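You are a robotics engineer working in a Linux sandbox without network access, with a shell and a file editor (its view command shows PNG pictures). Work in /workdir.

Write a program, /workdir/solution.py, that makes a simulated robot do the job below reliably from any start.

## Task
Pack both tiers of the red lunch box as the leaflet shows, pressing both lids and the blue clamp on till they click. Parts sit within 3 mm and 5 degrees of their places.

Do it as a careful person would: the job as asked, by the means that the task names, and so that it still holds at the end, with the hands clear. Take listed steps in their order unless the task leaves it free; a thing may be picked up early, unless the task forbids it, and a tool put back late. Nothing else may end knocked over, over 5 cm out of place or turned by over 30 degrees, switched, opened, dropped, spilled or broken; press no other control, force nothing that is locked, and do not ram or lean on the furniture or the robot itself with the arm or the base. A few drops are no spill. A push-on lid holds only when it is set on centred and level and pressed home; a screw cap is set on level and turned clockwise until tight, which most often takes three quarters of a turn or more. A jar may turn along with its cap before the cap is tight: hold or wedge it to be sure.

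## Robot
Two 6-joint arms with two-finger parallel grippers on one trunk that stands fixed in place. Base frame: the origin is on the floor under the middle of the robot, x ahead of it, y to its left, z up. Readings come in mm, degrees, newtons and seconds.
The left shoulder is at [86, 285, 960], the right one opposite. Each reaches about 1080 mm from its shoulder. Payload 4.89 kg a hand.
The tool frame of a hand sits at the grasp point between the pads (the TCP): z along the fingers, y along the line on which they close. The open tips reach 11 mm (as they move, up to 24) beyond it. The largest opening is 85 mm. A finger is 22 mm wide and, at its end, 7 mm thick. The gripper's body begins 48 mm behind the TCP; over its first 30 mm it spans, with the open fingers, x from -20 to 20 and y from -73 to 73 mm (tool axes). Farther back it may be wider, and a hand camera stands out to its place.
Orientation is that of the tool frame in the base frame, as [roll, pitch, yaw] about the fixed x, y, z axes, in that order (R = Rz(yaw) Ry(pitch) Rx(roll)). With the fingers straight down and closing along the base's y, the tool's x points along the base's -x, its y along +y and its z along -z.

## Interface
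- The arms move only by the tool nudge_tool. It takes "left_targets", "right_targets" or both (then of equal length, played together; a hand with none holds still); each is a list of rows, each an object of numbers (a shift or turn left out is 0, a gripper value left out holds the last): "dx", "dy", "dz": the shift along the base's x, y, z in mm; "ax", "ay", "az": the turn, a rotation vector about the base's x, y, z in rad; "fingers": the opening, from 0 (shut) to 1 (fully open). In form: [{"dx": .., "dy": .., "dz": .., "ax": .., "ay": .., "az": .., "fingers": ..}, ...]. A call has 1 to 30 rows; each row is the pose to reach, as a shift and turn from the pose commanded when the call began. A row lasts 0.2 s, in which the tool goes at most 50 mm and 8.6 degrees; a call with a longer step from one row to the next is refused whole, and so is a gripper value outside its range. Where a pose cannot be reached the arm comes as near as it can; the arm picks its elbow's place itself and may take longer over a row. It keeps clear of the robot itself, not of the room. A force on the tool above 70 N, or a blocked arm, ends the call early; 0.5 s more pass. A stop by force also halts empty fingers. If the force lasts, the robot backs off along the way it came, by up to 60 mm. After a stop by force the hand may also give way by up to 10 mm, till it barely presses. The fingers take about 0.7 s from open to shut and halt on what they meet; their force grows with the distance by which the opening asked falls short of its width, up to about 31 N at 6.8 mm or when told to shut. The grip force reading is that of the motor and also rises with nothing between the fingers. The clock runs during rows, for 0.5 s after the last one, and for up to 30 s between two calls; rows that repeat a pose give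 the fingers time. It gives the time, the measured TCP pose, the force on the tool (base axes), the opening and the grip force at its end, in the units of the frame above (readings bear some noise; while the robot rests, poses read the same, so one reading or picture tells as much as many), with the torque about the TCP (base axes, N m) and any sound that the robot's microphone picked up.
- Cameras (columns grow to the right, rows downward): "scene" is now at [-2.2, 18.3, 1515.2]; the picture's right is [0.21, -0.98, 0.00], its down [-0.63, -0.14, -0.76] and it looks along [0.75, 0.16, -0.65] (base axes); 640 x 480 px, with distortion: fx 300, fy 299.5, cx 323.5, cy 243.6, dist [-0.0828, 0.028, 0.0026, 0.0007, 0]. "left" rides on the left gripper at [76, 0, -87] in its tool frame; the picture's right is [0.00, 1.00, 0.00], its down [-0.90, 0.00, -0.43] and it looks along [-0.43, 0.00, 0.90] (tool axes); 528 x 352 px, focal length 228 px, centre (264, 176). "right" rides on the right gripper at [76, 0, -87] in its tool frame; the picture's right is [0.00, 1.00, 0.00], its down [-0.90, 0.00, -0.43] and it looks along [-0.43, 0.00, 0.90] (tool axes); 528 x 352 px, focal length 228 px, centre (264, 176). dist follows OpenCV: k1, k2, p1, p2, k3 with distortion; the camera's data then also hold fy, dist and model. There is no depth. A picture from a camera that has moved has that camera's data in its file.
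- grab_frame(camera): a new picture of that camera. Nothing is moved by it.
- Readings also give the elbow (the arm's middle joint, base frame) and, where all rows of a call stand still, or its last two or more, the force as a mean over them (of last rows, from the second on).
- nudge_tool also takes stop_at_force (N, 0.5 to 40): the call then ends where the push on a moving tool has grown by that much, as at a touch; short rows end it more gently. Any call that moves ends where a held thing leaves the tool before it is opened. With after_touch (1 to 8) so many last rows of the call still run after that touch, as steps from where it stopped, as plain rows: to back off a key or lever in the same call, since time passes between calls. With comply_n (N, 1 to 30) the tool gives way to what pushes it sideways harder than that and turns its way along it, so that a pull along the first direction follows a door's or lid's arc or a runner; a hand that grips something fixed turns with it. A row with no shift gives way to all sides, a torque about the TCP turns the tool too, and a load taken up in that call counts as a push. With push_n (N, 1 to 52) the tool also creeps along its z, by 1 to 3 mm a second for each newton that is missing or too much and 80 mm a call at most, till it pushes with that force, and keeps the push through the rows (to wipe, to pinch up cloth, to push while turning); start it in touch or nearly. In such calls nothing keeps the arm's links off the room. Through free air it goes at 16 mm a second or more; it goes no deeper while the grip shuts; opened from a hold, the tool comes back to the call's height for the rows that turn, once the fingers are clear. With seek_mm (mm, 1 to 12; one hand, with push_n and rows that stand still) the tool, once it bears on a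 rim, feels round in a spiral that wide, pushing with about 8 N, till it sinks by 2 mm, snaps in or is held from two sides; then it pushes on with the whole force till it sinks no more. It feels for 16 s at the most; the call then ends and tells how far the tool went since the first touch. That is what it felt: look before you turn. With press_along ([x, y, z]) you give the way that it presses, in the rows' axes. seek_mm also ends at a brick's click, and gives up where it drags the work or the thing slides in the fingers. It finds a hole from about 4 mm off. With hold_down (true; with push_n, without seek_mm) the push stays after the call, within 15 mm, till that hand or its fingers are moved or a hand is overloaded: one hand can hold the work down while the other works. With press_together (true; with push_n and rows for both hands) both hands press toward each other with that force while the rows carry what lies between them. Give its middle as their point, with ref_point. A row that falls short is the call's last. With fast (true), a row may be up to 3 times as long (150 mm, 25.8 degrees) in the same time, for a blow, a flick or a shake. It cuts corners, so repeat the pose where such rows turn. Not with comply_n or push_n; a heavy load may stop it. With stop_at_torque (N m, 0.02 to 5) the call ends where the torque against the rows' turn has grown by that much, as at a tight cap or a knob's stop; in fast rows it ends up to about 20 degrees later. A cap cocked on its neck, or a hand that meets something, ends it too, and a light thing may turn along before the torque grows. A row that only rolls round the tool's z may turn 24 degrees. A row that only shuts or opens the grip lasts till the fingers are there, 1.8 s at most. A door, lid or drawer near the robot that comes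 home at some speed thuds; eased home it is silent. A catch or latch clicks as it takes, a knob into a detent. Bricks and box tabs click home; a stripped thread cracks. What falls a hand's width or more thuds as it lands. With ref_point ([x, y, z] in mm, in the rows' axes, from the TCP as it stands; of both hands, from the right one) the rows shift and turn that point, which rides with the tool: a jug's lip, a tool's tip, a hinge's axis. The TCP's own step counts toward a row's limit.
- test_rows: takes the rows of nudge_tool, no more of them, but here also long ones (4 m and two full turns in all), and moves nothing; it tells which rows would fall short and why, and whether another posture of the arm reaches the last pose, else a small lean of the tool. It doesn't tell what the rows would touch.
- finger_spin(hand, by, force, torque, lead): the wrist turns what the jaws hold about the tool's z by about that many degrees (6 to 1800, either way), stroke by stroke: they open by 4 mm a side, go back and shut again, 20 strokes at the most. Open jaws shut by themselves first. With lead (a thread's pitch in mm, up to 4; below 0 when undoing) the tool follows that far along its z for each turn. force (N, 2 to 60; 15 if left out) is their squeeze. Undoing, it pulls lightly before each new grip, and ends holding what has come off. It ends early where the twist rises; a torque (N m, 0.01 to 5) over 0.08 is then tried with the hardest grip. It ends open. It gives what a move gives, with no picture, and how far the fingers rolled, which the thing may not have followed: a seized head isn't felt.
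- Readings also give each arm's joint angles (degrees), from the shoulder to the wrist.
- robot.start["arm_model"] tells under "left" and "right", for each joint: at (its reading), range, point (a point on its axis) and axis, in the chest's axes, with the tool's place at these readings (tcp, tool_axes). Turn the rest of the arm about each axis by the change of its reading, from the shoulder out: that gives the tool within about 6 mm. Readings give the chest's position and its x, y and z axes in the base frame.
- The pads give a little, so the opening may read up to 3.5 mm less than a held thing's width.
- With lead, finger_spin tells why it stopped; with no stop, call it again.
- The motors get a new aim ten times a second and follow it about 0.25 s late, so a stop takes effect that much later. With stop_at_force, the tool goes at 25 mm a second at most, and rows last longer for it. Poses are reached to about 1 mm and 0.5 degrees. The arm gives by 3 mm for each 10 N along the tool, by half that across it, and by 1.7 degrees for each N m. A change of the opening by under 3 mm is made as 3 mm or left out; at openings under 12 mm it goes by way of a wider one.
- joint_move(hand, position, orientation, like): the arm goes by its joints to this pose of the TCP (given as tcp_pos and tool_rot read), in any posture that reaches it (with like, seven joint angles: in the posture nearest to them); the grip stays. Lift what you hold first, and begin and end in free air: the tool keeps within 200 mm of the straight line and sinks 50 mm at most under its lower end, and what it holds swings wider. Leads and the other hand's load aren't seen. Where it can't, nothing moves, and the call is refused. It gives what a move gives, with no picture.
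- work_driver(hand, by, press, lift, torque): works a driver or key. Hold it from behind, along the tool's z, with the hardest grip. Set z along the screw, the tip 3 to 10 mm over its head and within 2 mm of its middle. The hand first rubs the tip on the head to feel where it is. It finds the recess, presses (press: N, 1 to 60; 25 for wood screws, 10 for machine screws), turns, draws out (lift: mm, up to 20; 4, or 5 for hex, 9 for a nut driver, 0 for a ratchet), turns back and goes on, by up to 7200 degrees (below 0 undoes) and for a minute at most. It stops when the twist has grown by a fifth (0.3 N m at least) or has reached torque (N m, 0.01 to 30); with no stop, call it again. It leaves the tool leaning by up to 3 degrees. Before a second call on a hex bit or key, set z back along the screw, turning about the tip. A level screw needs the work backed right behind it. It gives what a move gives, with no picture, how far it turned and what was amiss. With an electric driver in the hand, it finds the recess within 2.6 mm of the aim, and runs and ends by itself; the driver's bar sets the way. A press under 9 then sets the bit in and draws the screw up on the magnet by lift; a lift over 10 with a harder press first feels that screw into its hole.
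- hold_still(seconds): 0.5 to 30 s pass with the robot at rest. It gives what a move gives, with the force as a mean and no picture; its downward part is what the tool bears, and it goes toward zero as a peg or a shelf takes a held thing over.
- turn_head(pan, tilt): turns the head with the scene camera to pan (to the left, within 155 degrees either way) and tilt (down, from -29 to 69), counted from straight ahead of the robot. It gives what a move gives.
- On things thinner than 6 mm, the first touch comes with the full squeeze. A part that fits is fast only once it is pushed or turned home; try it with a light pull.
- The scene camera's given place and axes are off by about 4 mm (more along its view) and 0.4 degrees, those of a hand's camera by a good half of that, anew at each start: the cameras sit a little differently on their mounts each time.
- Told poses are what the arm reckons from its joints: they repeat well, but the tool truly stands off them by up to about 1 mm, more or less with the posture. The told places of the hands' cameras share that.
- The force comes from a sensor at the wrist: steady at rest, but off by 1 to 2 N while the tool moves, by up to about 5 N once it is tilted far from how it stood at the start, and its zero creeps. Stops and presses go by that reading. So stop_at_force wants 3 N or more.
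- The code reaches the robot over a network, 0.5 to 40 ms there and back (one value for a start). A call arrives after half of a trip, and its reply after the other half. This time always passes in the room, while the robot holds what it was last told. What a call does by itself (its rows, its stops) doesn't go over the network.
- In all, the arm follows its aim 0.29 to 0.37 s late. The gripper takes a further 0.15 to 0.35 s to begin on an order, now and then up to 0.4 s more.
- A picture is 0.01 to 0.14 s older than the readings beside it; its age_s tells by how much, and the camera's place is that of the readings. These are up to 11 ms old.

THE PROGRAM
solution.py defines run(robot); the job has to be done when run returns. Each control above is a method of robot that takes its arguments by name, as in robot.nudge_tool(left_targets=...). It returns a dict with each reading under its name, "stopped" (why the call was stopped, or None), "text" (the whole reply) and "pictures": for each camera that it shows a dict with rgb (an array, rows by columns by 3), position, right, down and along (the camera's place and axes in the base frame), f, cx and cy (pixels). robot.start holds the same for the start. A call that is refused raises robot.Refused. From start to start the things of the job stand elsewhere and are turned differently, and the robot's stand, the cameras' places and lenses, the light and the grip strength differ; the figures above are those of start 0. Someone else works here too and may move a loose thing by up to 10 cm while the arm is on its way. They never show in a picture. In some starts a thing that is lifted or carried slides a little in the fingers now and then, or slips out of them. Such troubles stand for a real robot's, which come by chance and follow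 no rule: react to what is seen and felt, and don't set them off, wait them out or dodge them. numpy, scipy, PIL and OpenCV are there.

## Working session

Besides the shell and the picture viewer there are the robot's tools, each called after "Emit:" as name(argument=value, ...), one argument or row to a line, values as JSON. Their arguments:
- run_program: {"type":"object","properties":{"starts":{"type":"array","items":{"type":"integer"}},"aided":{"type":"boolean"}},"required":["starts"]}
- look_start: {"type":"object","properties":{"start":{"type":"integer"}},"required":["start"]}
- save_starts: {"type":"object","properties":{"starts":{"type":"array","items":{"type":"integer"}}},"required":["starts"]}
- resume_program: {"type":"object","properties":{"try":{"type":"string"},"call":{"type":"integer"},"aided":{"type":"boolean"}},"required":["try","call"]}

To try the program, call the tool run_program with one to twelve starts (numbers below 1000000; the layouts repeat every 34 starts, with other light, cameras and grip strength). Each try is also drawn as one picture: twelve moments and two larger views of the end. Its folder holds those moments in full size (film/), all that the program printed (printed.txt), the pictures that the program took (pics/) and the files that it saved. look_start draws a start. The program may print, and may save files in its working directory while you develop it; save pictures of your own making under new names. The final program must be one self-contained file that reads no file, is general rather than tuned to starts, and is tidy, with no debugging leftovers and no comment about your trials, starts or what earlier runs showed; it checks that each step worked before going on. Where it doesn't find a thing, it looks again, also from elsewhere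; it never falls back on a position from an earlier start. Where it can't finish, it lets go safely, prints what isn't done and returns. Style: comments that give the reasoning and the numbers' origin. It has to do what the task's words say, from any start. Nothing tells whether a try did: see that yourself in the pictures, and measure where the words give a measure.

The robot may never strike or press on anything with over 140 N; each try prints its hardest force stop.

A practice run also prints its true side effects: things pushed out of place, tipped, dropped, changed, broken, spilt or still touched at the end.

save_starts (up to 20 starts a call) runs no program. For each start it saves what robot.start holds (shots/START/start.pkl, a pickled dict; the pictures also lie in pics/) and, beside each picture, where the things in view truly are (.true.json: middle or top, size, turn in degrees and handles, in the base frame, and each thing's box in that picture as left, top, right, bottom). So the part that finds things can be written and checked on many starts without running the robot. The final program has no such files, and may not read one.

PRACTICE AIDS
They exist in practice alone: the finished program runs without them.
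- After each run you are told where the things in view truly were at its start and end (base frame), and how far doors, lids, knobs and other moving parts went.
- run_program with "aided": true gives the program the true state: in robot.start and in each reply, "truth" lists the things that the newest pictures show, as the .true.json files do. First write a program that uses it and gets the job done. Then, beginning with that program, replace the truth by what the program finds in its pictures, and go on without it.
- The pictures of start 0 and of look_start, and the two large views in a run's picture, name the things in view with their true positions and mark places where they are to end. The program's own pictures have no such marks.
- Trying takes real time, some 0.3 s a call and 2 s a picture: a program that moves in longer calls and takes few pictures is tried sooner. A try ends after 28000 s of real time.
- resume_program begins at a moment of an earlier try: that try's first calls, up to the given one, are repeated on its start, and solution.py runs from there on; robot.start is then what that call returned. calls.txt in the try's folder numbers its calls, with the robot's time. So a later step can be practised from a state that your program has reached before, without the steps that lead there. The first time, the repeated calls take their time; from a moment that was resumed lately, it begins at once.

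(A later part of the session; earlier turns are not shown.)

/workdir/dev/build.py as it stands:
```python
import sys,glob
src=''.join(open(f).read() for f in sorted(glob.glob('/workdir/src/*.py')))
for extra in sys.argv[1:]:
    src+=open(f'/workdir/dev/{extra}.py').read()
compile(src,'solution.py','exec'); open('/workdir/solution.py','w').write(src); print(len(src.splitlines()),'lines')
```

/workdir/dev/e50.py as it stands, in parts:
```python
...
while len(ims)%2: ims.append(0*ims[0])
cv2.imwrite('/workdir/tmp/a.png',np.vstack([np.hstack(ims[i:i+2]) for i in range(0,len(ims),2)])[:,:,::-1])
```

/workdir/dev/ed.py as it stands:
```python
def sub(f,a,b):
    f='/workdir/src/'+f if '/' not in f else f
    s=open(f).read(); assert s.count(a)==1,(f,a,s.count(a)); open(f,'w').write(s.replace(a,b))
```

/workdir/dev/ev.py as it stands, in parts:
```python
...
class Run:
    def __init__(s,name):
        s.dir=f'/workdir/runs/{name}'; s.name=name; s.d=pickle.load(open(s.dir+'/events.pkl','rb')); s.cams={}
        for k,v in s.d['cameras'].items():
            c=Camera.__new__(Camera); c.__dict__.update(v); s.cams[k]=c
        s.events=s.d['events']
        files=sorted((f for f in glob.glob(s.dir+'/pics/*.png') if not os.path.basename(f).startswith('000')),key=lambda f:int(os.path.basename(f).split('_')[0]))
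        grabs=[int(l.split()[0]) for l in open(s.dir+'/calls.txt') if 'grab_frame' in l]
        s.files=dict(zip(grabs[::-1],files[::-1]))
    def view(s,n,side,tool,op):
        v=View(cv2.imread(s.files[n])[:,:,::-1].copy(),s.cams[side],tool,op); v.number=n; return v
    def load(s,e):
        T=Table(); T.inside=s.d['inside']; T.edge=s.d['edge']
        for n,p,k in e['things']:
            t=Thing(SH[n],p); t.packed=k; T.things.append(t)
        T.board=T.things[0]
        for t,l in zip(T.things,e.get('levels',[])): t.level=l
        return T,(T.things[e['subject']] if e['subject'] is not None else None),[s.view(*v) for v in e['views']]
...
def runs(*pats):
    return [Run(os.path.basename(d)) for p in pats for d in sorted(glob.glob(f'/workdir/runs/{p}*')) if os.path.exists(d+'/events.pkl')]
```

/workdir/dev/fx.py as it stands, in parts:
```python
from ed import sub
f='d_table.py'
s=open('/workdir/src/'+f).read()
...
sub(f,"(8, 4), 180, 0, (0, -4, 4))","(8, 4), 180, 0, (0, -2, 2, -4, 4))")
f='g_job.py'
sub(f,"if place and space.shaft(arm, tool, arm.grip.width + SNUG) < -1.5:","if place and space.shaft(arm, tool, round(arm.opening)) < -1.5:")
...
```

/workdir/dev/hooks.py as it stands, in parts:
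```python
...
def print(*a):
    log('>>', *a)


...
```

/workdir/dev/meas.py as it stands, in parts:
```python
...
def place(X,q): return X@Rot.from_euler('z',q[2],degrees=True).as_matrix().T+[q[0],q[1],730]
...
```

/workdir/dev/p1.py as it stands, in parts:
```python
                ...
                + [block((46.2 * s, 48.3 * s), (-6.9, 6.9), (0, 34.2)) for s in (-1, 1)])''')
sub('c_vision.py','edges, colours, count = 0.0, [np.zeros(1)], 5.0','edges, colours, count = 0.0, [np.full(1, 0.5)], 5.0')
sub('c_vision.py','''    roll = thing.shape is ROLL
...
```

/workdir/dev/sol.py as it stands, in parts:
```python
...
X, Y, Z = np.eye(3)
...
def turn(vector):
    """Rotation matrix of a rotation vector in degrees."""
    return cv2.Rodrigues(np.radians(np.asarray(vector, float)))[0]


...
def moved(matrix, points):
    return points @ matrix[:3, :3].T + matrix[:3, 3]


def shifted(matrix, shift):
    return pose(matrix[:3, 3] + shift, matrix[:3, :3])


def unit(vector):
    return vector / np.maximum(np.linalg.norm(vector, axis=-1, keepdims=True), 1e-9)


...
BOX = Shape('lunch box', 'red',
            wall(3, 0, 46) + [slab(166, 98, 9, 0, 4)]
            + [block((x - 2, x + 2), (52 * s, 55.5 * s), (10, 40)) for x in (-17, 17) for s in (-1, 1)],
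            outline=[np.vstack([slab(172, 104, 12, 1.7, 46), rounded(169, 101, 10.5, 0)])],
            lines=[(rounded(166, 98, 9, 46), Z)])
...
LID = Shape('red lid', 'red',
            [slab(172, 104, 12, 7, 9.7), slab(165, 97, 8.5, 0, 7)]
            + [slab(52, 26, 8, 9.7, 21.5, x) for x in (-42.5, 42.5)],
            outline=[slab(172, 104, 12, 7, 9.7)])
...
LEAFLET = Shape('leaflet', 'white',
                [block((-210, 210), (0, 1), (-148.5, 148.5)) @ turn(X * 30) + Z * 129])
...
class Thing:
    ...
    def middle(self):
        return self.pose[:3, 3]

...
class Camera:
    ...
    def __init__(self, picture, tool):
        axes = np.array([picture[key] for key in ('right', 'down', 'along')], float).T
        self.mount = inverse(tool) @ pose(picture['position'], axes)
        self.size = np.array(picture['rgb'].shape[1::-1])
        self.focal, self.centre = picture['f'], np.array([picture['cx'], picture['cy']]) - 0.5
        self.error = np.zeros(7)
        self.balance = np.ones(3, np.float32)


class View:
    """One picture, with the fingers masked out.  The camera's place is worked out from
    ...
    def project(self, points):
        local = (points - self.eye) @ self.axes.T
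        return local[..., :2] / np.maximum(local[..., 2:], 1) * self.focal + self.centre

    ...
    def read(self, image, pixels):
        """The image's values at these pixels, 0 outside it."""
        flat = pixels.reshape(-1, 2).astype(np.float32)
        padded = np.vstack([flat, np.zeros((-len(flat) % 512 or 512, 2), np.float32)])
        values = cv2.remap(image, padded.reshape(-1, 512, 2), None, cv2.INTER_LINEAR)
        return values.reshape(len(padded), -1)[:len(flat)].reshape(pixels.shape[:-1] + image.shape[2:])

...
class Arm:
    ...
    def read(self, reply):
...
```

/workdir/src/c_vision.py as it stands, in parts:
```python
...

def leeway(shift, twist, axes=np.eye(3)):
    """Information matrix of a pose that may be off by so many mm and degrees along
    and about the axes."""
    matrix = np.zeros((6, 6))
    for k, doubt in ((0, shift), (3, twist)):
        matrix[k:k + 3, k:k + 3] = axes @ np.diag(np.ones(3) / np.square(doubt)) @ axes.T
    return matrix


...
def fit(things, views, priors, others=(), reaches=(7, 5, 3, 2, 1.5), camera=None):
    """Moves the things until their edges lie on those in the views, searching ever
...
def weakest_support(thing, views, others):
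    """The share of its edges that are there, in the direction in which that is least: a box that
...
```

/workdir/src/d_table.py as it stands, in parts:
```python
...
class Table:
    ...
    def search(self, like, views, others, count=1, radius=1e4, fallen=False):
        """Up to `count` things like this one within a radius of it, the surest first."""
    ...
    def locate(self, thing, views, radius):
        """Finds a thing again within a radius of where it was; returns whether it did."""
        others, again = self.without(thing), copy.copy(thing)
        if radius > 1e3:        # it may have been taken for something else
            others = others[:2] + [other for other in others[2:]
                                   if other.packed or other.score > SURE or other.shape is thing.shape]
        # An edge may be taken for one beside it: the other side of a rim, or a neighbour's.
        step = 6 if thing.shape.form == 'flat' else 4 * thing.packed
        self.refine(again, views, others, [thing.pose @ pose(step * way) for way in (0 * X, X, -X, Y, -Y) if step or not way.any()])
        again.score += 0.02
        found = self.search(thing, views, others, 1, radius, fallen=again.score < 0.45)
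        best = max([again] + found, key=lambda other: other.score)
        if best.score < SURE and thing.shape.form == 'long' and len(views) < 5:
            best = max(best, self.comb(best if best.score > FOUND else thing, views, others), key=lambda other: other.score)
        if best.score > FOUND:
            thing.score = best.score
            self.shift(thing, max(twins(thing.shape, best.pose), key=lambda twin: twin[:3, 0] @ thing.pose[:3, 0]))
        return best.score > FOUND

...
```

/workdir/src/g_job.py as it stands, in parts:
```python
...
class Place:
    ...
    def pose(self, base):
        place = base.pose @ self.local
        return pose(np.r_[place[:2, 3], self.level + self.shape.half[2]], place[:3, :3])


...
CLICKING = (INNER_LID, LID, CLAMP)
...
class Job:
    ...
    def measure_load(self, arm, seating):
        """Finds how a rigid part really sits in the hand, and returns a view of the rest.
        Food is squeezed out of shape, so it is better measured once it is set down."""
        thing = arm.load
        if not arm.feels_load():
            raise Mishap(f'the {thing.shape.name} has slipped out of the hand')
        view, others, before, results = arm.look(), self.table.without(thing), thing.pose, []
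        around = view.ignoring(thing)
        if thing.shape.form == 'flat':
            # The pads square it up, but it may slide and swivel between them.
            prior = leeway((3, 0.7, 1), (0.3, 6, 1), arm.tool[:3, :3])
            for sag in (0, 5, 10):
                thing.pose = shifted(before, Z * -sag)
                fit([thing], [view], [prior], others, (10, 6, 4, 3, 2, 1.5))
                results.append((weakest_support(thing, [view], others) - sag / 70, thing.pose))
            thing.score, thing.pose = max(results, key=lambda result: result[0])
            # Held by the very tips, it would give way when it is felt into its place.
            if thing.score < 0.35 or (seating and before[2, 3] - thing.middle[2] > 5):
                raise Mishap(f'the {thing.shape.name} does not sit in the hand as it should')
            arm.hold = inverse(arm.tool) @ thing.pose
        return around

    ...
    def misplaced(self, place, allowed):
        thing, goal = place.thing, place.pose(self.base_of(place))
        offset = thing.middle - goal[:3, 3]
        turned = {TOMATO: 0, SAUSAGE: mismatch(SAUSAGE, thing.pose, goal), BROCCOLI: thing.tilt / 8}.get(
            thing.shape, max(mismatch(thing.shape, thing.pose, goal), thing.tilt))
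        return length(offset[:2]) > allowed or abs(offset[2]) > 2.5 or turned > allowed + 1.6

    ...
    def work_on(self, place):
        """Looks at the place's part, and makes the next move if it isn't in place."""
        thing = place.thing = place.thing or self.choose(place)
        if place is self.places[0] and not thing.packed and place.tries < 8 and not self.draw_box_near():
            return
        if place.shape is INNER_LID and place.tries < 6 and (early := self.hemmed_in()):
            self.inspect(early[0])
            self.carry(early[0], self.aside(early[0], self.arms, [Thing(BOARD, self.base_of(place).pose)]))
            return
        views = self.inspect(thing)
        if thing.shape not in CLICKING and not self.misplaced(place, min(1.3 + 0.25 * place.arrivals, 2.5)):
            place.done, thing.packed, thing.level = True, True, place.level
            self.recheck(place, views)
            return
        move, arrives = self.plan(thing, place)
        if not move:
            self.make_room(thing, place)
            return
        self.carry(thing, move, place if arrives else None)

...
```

```bash
cd /workdir/dev; cat > p.py <<'EOF'
from ed import sub
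sub('c_vision.py', '''def leeway(shift, twist, axes=np.eye(3)):
    """Information matrix of a pose that may be off by so many mm and degrees along
    and about the axes."""
    matrix = np.zeros((6, 6))
    for k, doubt in ((0, shift), (3, twist)):
        matrix[k:k + 3, k:k + 3] = axes @ np.diag(np.ones(3) / np.square(doubt)) @ axes.T
    return matrix
''', '''def leeway(shift, twist, axes=np.eye(3), pivot=0 * X):
    """Information matrix of a pose that may be off by so many mm and degrees along
    and about the axes, at a pivot that lies so far from the part's middle."""
    matrix, motion = np.zeros((6, 6)), np.eye(6)
    for k, doubt in ((0, shift), (3, twist)):
        matrix[k:k + 3, k:k + 3] = axes @ np.diag(np.ones(3) / np.square(doubt)) @ axes.T
    motion[:3, 3:] = np.radians(np.cross(np.eye(3), pivot)).T
    return motion.T @ matrix @ motion
''')
sub('g_job.py', '''            # The pads square it up, but it may slide and swivel between them.
            prior = leeway((3, 0.7, 1), (0.3, 6, 1), arm.tool[:3, :3])
            for sag in (0, 5, 10):
                thing.pose = shifted(before, Z * -sag)
                fit([thing], [view], [prior], others, (10, 6, 4, 3, 2, 1.5))
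                results.append((weakest_support(thing, [view], others) - sag / 70, thing.pose))
''', '''            # The pads square it up, but it may slide between them.  The red lid is held off its
            # middle and may also swivel about them; its weight never lets it swivel upward.
            pads = moved(arm.tool, Z * 12) - thing.middle
            for sag, pivot in [(0, 0 * X), (5, 0 * X), (10, 0 * X)] + [(0, pads)] * (thing.shape is LID):
                thing.pose = shifted(before, Z * -sag)
                fit([thing], [view], [leeway((3, 0.7, 1), (0.3, 5, 1), arm.tool[:3, :3], pivot)], others, (10, 6, 4, 3, 2, 1.5))
                bonus = -sag / 70 if not pivot.any() else 0.1 if before[2, 3] - thing.middle[2] > 1.2 else -1
                results.append((weakest_support(thing, [view], others) + bonus, thing.pose))
''')
sub('d_table.py', '''        found = self.search(thing, views, others, 1, radius, fallen=again.score < 0.45)
        best = max([again] + found, key=lambda other: other.score)
''', '''        best = max([again] + self.search(thing, views, others, 1, radius), key=lambda other: other.score)
        if best.score < 0.45 and thing.shape.form == 'flat' and thing.shape is not BOX:     # it may have fallen over
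            best = max([best] + self.search(thing, views, others, 1, radius, fallen=True), key=lambda other: other.score)
''')
EOF
python p.py; python st_place.py 041 | tail -30; cat st_place.py
```

```text
divider    n10 true mean [0.2 0.1] sd [0.6 0.5] >2: 0 | meas-true mean [ 0.2 -0.2] sd [0.5 0.6] max [1.  2.2]
rice roll  n28 true mean [-0.   0.2] sd [0.8 0.6] >2: 1 | meas-true mean [ 0.  -0.1] sd [0.4 0.4] max [0.8 1. ]
toast fing n21 true mean [0.4 0.2] sd [0.7 0.7] >2: 0 | meas-true mean [ 0.1 -0.2] sd [0.6 0.6] max [0.9 1.3]
041 138:375(1.6,g1.1) 041 167:362(1.6,g1.4)
salad cup  n10 true mean [ 0.  -0.2] sd [0.8 0.9] >2: 0 | meas-true mean [-0.1 -0.1] sd [0.6 0.7] max [0.9 1.3]
stew cup   n12 true mean [-0.2 -0.2] sd [0.8 0.8] >2: 0 | meas-true mean [0.2 0.2] sd [0.7 0.6] max [1.  0.9]
omelette s n19 true mean [ 0.3 -0.2] sd [0.6 0.9] >2: 1 | meas-true mean [0.  0.1] sd [0.4 0.4] max [0.9 0.7]
sausage    n20 true mean [0.1 0.1] sd [0.7 0.9] >2: 2 | meas-true mean [0.1 0.2] sd [0.4 0.5] max [1.3 1.2]
tomato     n18 true mean [-0.1 -0.3] sd [0.6 1. ] >2: 1 | meas-true mean [-0.   0.2] sd [0.5 0.5] max [1.4 1.3]
broccoli   n4 true mean [0.7 0.6] sd [0.7 0.5] >2: 0 | meas-true mean [-0.3 -0.5] sd [0.5 0.7] max [0.8 0.8]
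import glob,re,collections,sys,numpy as np
np.set_printoptions(suppress=True,precision=1,linewidth=200)
D=collections.defaultdict(list)
num=r'\[\s*(\S+)\s+(\S+)\s+\S+\s*\]'
for pat in sys.argv[1:]:
  for f in sorted(glob.glob(f'/workdir/runs/{pat}*/log.txt')):
    name=None
    for l in open(f):
        m=re.search(r'MOVE (.*) (left|right) -> place .* g(\S+)',l)
        if m: name=m[1]; g=float(m[3]); arm=m[2]
        m=re.search(r'\[(\d+)\]\s+check (.*) (ok|OFF) '+num+r' turn (\S+) TRUE '+num,l)
        if m and m[2]==name:
            v=[float(m[k]) for k in (4,5,7,8,6)]; name=None
            if max(abs(v[2]),abs(v[3]))<8: D[m[2]].append((v+[g,arm=='left'],f.split('/')[-2][:3]+' '+f.split('/')[-2][9:]+':'+m[1]))
for k,v in D.items():
    a=np.array([x[0] for x in v]); e=a[:,:2]-a[:,2:4]
    print(f'{k[:10]:10} n{len(v)} true mean',a[:,2:4].mean(0),'sd',a[:,2:4].std(0),'>2:',int((np.hypot(a[:,2],a[:,3])>2).sum()),'| meas-true mean',np.median(e,0),'sd',np.percentile(abs(e),68,axis=0),'max',abs(e).max(0))
    if k=='toast finger': print(' '.join(f'{x[1]}({x[0][2]},g{x[0][5]})' for x in v if abs(x[0][2])>1.5))
```

```bash
cd /workdir/dev; cat > p.py <<'EOF'
from ed import sub
sub('d_table.py', '''        best = max([again] + self.search(thing, views, others, 1, radius), key=lambda other: other.score)
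        if best.score < 0.45 and thing.shape.form == 'flat' and thing.shape is not BOX:     # it may have fallen over
            best = max([best] + self.search(thing, views, others, 1, radius, fallen=True), key=lambda other: other.score)
''', '''        found = [again] + self.search(thing, views, others, 1, radius)
        if again.score < 0.45 and thing.shape.form == 'flat' and thing.shape is not BOX:     # it may have fallen over
            found += self.search(thing, views, others, 1, radius, fallen=True)
        best = max(found, key=lambda other: other.score)
''')
sub('g_job.py', '''        if thing.shape not in CLICKING and not self.misplaced(place, min(1.3 + 0.25 * place.arrivals, 2.5)):
''', '''        # The task allows 3 mm and the cameras measure to about 0.6; a part that will not do better gets all of it.
        allowed = min(1.3 + 0.25 * place.arrivals, 2.5) if place.tries < 13 else 3.3
        if thing.shape not in CLICKING and not self.misplaced(place, allowed):
''')
EOF
python p.py; cat > e52.py <<'EOF'
from ev import *
import sys,json
ims=[]
W,H=420,297
for r in runs(*sys.argv[1:]):
    e=r.events[0]; T,_,_=r.load(e); L=T.things[1]
    u,v=np.meshgrid(np.linspace(-210,210,W),np.linspace(148.5,-148.5,H))
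    P=moved(L.pose,np.stack([u,0*u,v],-1)@turn(X*30)+Z*(129-LEAFLET.half[2]))
    acc=np.zeros((H,W,3)); wt=np.zeros((H,W,1)); seen=set()
    for e in r.events:
        for a in e['views']:
            if a[0] in seen: continue
            seen.add(a[0]); V=View(None,r.cams[a[1]],a[2],a[3]); px=V.project(P[::20,::20])
            if (V.read(V.free,px)>0).mean()<0.25: continue
            V=r.view(*a); px=V.project(P); w=(V.read(V.free,px)>0)*(1/np.linalg.norm(P-V.eye,axis=2))**2*np.abs(unit(V.eye-P)@(L.pose[:3,:3]@(Y@turn(X*30))))
            better=(w>wt[...,0])[...,None]; acc=np.where(better,V.read(V.rgb,px),acc); wt=np.maximum(wt,w[...,None])
    im=acc.astype(np.uint8); cv2.putText(im,r.name[4:],(5,15),0,0.5,(255,0,255)); ims.append(im)
while len(ims)%4: ims.append(0*ims[0])
cv2.imwrite('/workdir/tmp/a.png',np.vstack([np.hstack(ims[i:i+4]) for i in range(0,len(ims),4)])[:,:,::-1])
EOF
python e52.py 041 040_start13
```

```text
Traceback (most recent call last):
  File "/workdir/dev/e52.py", line 6, in <module>
    e=r.events[0]; T,_,_=r.load(e); L=T.things[1]
      ~~~~~~~~^^^
IndexError: list index out of range
```

View /workdir/tmp/a.png

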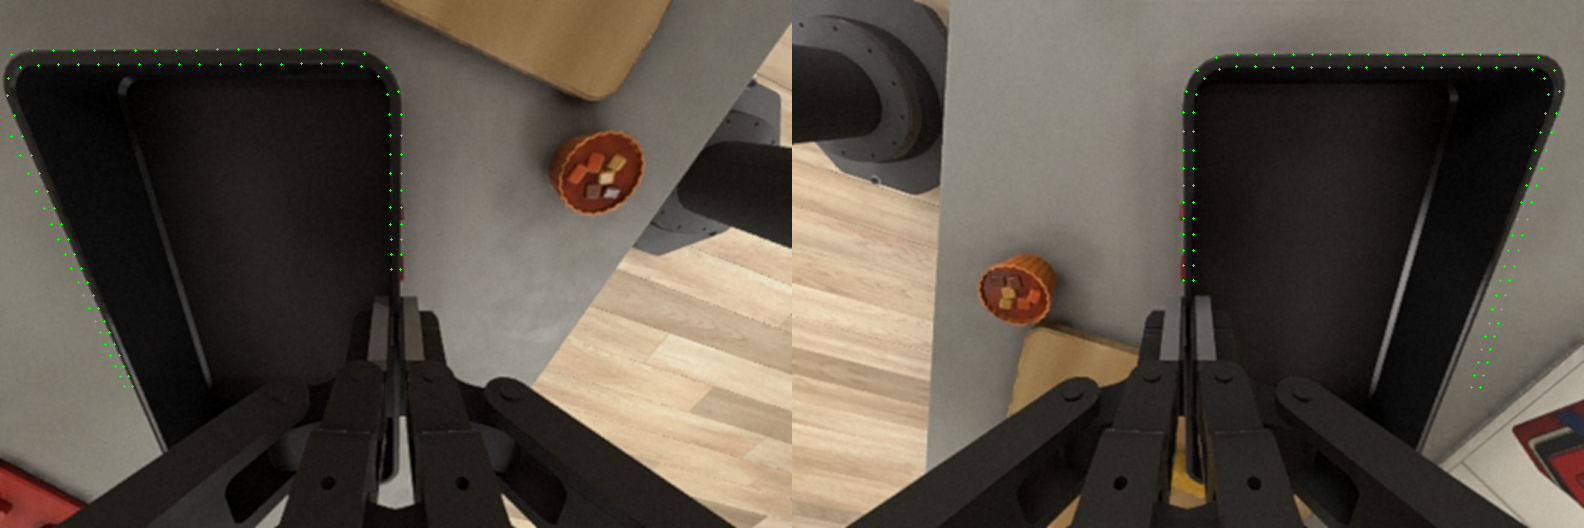

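```bash
cd /workdir/dev; sed -i 's/^for r in runs(\*sys.argv\[1:\]):/for r in [r for r in runs(*sys.argv[1:]) if len(r.events)>40][:12]:/' e52.py; python e52.py 041 040_start13
```

```text
(no output)
```

View /workdir/tmp/a.png

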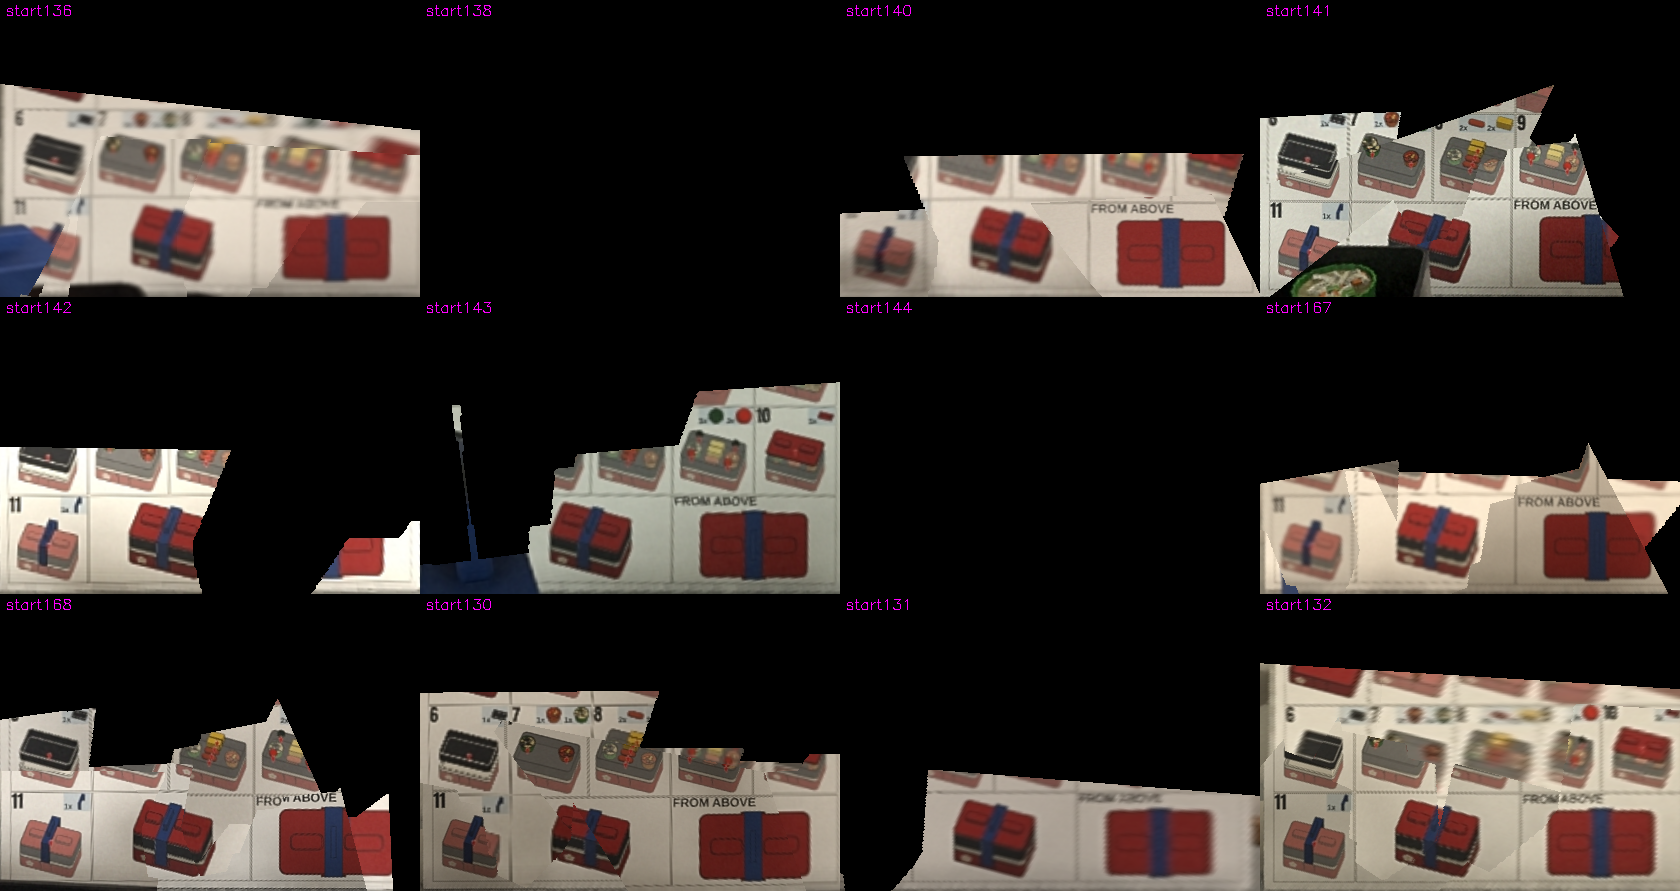

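```bash
cd /workdir/dev; cat > e53.py <<'EOF'
from ev import *
import sys,json
W,H=280,198
best={}
for d in sorted(glob.glob('/workdir/runs/0[2-4]*')):
    if not os.path.exists(d+'/events.pkl') or not os.path.exists(d+'/pics/000_scene.png'): continue
    s=int(d.split('start')[1])
    ev=pickle.load(open(d+'/events.pkl','rb'))['events']
    if ev and ev[0]['things'][1][0]=='leaflet': best[s%34]=(d,ev[0]['things'][1][1])
ims=[]
for k,(d,LP) in sorted(best.items()):
    c=json.load(open(d+'/pics/000_scene.json')); rgb=cv2.imread(d+'/pics/000_scene.png')
    u,v=np.meshgrid(np.linspace(-210,210,W),np.linspace(148.5,-148.5,H))
    P=moved(LP,np.stack([u,0*u,v],-1)@turn(X*30)+Z*(129-LEAFLET.half[2]))
    R=np.array([c['right'],c['down'],c['along']]); loc=(P-c['position'])@R.T
    K=np.array([[c['f'],0,c['cx']],[0,c.get('fy',c['f']),c['cy']],[0,0,1]])
    px=cv2.projectPoints(loc.reshape(-1,1,3),np.zeros(3),np.zeros(3),K,np.array(c.get('dist',[0]*5),float))[0].reshape(H,W,2).astype(np.float32)
    im=cv2.remap(rgb,px,None,cv2.INTER_CUBIC).astype(float); im=np.clip(im/np.percentile(im.reshape(-1,3),80,axis=0)*225,0,255).astype(np.uint8)
    cv2.putText(im,str(k),(2,H-4),0,0.4,(255,0,255)); ims.append(im)
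print(len(ims))
while len(ims)%6: ims.append(0*ims[0])
cv2.imwrite('/workdir/tmp/a.png',np.vstack([np.hstack(ims[i:i+6]) for i in range(0,len(ims),6)]))
EOF
python e53.py
```

```text
34
```

View /workdir/tmp/a.png

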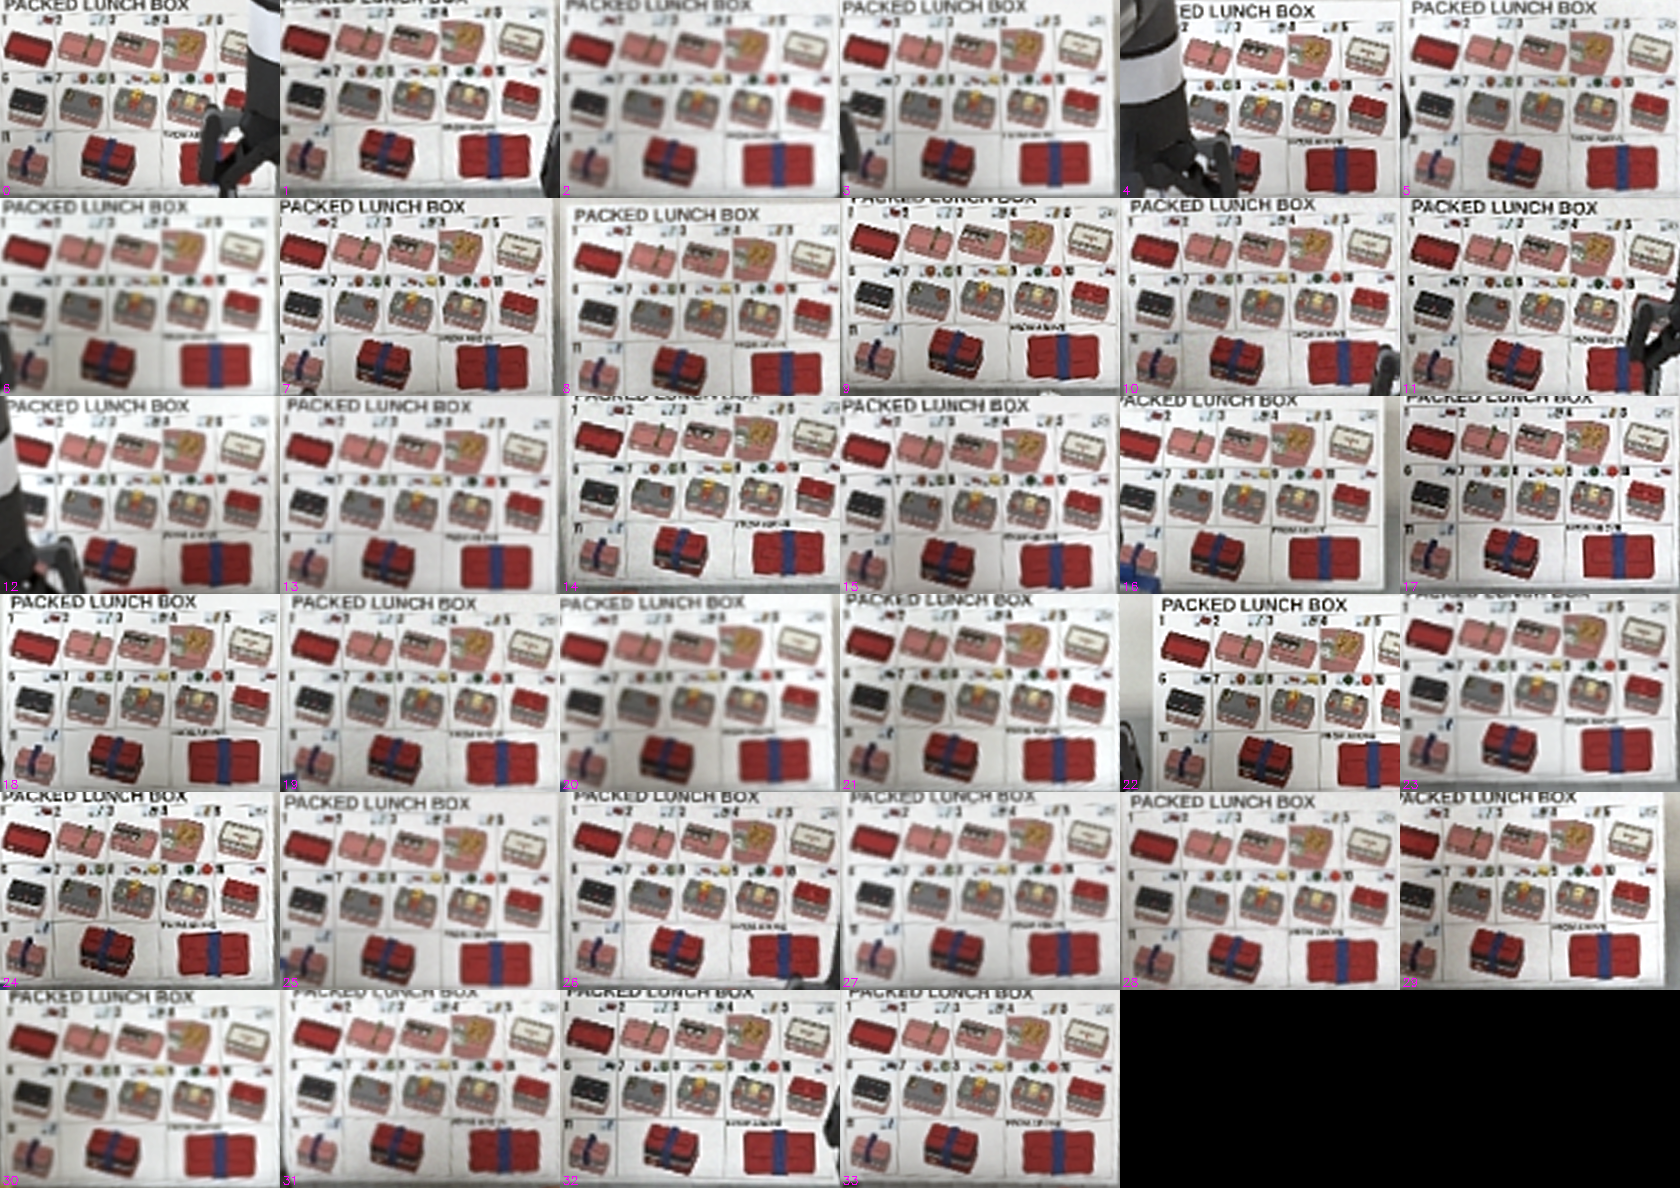

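```bash
cd /workdir; ls -la tmp | head -60; ls runs | head -12
```

```text
total 31928
drwxr-xr-x 2 agent agent    4096 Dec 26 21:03 .
drwxr-xr-x 9 agent agent    4096 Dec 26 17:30 ..
-rw-r--r-- 1 agent agent     682 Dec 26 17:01 Q.pkl
-rw-r--r-- 1 agent agent 3571328 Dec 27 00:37 a.png
-rw-r--r-- 1 agent agent  552324 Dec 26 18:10 b.png
-rw-r--r-- 1 agent agent 1722380 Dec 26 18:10 c.png
-rw-r--r-- 1 agent agent     808 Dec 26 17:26 cl.py
-rw-r--r-- 1 agent agent 3031010 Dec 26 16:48 d.png
-rw-r--r-- 1 agent agent     528 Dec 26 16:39 geo.py
-rw-r--r-- 1 agent agent    1175 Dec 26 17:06 grip.py
-rw-r--r-- 1 agent agent    1230 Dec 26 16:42 leaf.py
-rw-r--r-- 1 agent agent    2303 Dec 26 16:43 leaf2.py
-rw-r--r-- 1 agent agent    2084 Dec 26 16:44 leaf3.py
-rw-r--r-- 1 agent agent    1677 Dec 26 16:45 leaf4.py
-rw-r--r-- 1 agent agent    1609 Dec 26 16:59 leaf5.py
-rw-r--r-- 1 agent agent    2795 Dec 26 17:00 leaf6.py
-rw-r--r-- 1 agent agent    2170 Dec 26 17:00 leaf7.py
-rw-r--r-- 1 agent agent    6986 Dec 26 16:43 leafH.pkl
-rw-r--r-- 1 agent agent     465 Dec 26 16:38 mont.py
-rw-r--r-- 1 agent agent 2630836 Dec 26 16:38 mont0.png
-rw-r--r-- 1 agent agent 2536341 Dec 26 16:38 mont1.png
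-rw-r--r-- 1 agent agent 2246211 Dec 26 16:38 mont2.png
-rw-r--r-- 1 agent agent     126 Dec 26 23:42 o1.txt
-rw-r--r-- 1 agent agent       0 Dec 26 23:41 o2.txt
-rw-r--r-- 1 agent agent  594249 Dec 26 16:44 panel1.png
-rw-r--r-- 1 agent agent  751968 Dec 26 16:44 panel10.png
-rw-r--r-- 1 agent agent  693403 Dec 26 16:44 panel11.png
-rw-r--r-- 1 agent agent  730749 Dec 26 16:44 panel12.png
-rw-r--r-- 1 agent agent  840297 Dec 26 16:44 panel13.png
-rw-r--r-- 1 agent agent  625242 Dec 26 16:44 panel2.png
-rw-r--r-- 1 agent agent  777211 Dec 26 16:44 panel3.png
-rw-r--r-- 1 agent agent  868350 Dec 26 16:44 panel4.png
-rw-r--r-- 1 agent agent  825371 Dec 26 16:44 panel5.png
-rw-r--r-- 1 agent agent  683822 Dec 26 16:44 panel6.png
-rw-r--r-- 1 agent agent  761578 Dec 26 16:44 panel7.png
-rw-r--r-- 1 agent agent  846429 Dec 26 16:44 panel8.png
-rw-r--r-- 1 agent agent  870828 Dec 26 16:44 panel9.png
-rw-r--r-- 1 agent agent   16712 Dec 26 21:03 rolls.pkl
-rw-r--r-- 1 agent agent     643 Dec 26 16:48 show.py
-rw-r--r-- 1 agent agent    2973 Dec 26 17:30 stats.py
-rw-r--r-- 1 agent agent     576 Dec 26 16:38 tab.py
-rw-r--r-- 1 agent agent  529065 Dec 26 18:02 w34.pkl
-rw-r--r-- 1 agent agent  529065 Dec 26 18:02 w35.pkl
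-rw-r--r-- 1 agent agent  529065 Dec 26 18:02 w36.pkl
-rw-r--r-- 1 agent agent  529065 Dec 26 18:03 w37.pkl
-rw-r--r-- 1 agent agent  529065 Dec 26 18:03 w38.pkl
-rw-r--r-- 1 agent agent  529065 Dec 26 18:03 w39.pkl
-rw-r--r-- 1 agent agent  529065 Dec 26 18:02 w40.pkl
-rw-r--r-- 1 agent agent  529065 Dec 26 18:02 w41.pkl
-rw-r--r-- 1 agent agent  529065 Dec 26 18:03 w42.pkl
-rw-r--r-- 1 agent agent  529065 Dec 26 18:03 w43.pkl
-rw-r--r-- 1 agent agent  529065 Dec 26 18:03 w44.pkl
-rw-r--r-- 1 agent agent  529065 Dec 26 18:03 w45.pkl
-rw-r--r-- 1 agent agent    1385 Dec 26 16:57 x.pkl
-rw-r--r-- 1 agent agent    1867 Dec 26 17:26 x3.pkl
002_start1
004_start28
005_start28
006_start28
007_start28
008_start34
008_start35
008_start36
008_start37
008_start38
008_start39
008_start40
```

```bash
cd /workdir/tmp; python -c "
import cv2,numpy as np
ims=[cv2.resize(cv2.imread(f'panel{k}.png'),(540,540),interpolation=cv2.INTER_AREA) for k in (3,4,5,6,8,9)]
cv2.imwrite('a.png',np.vstack([np.hstack(ims[:3]),np.hstack(ims[3:])]))"
```

```text
(no output)
```

View /workdir/tmp/a.png

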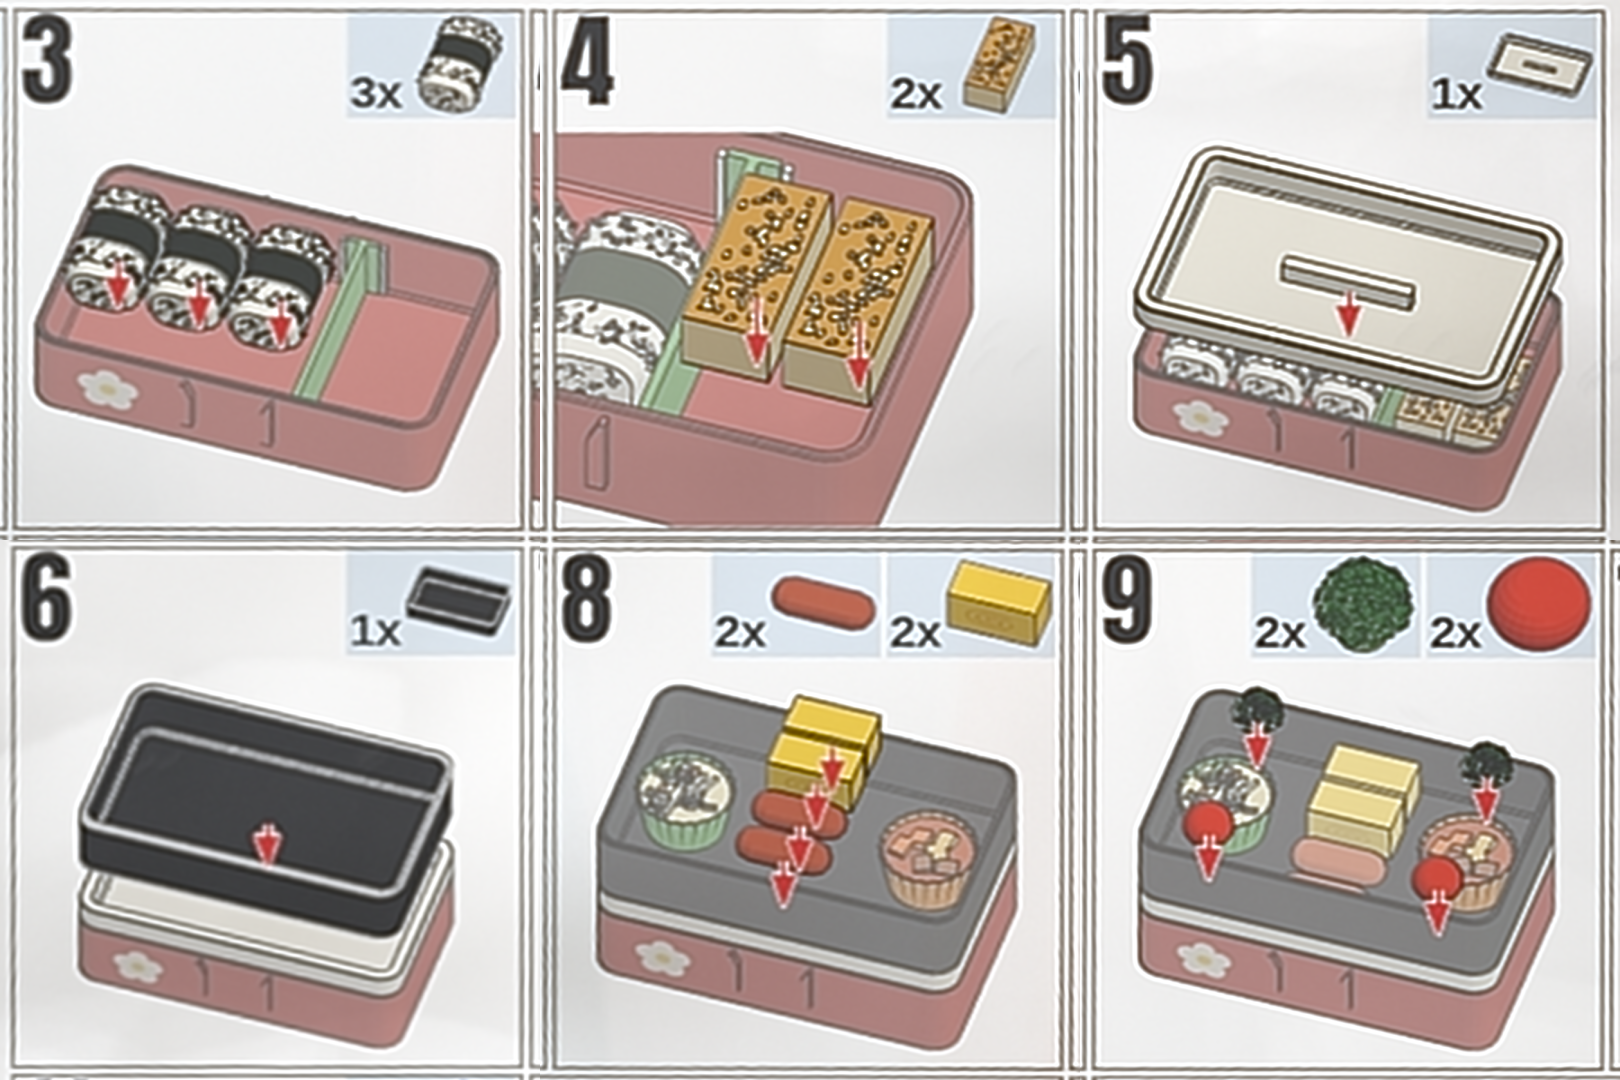

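```bash
cd /workdir/dev && python build.py hooks
```

```text
2538 lines
```

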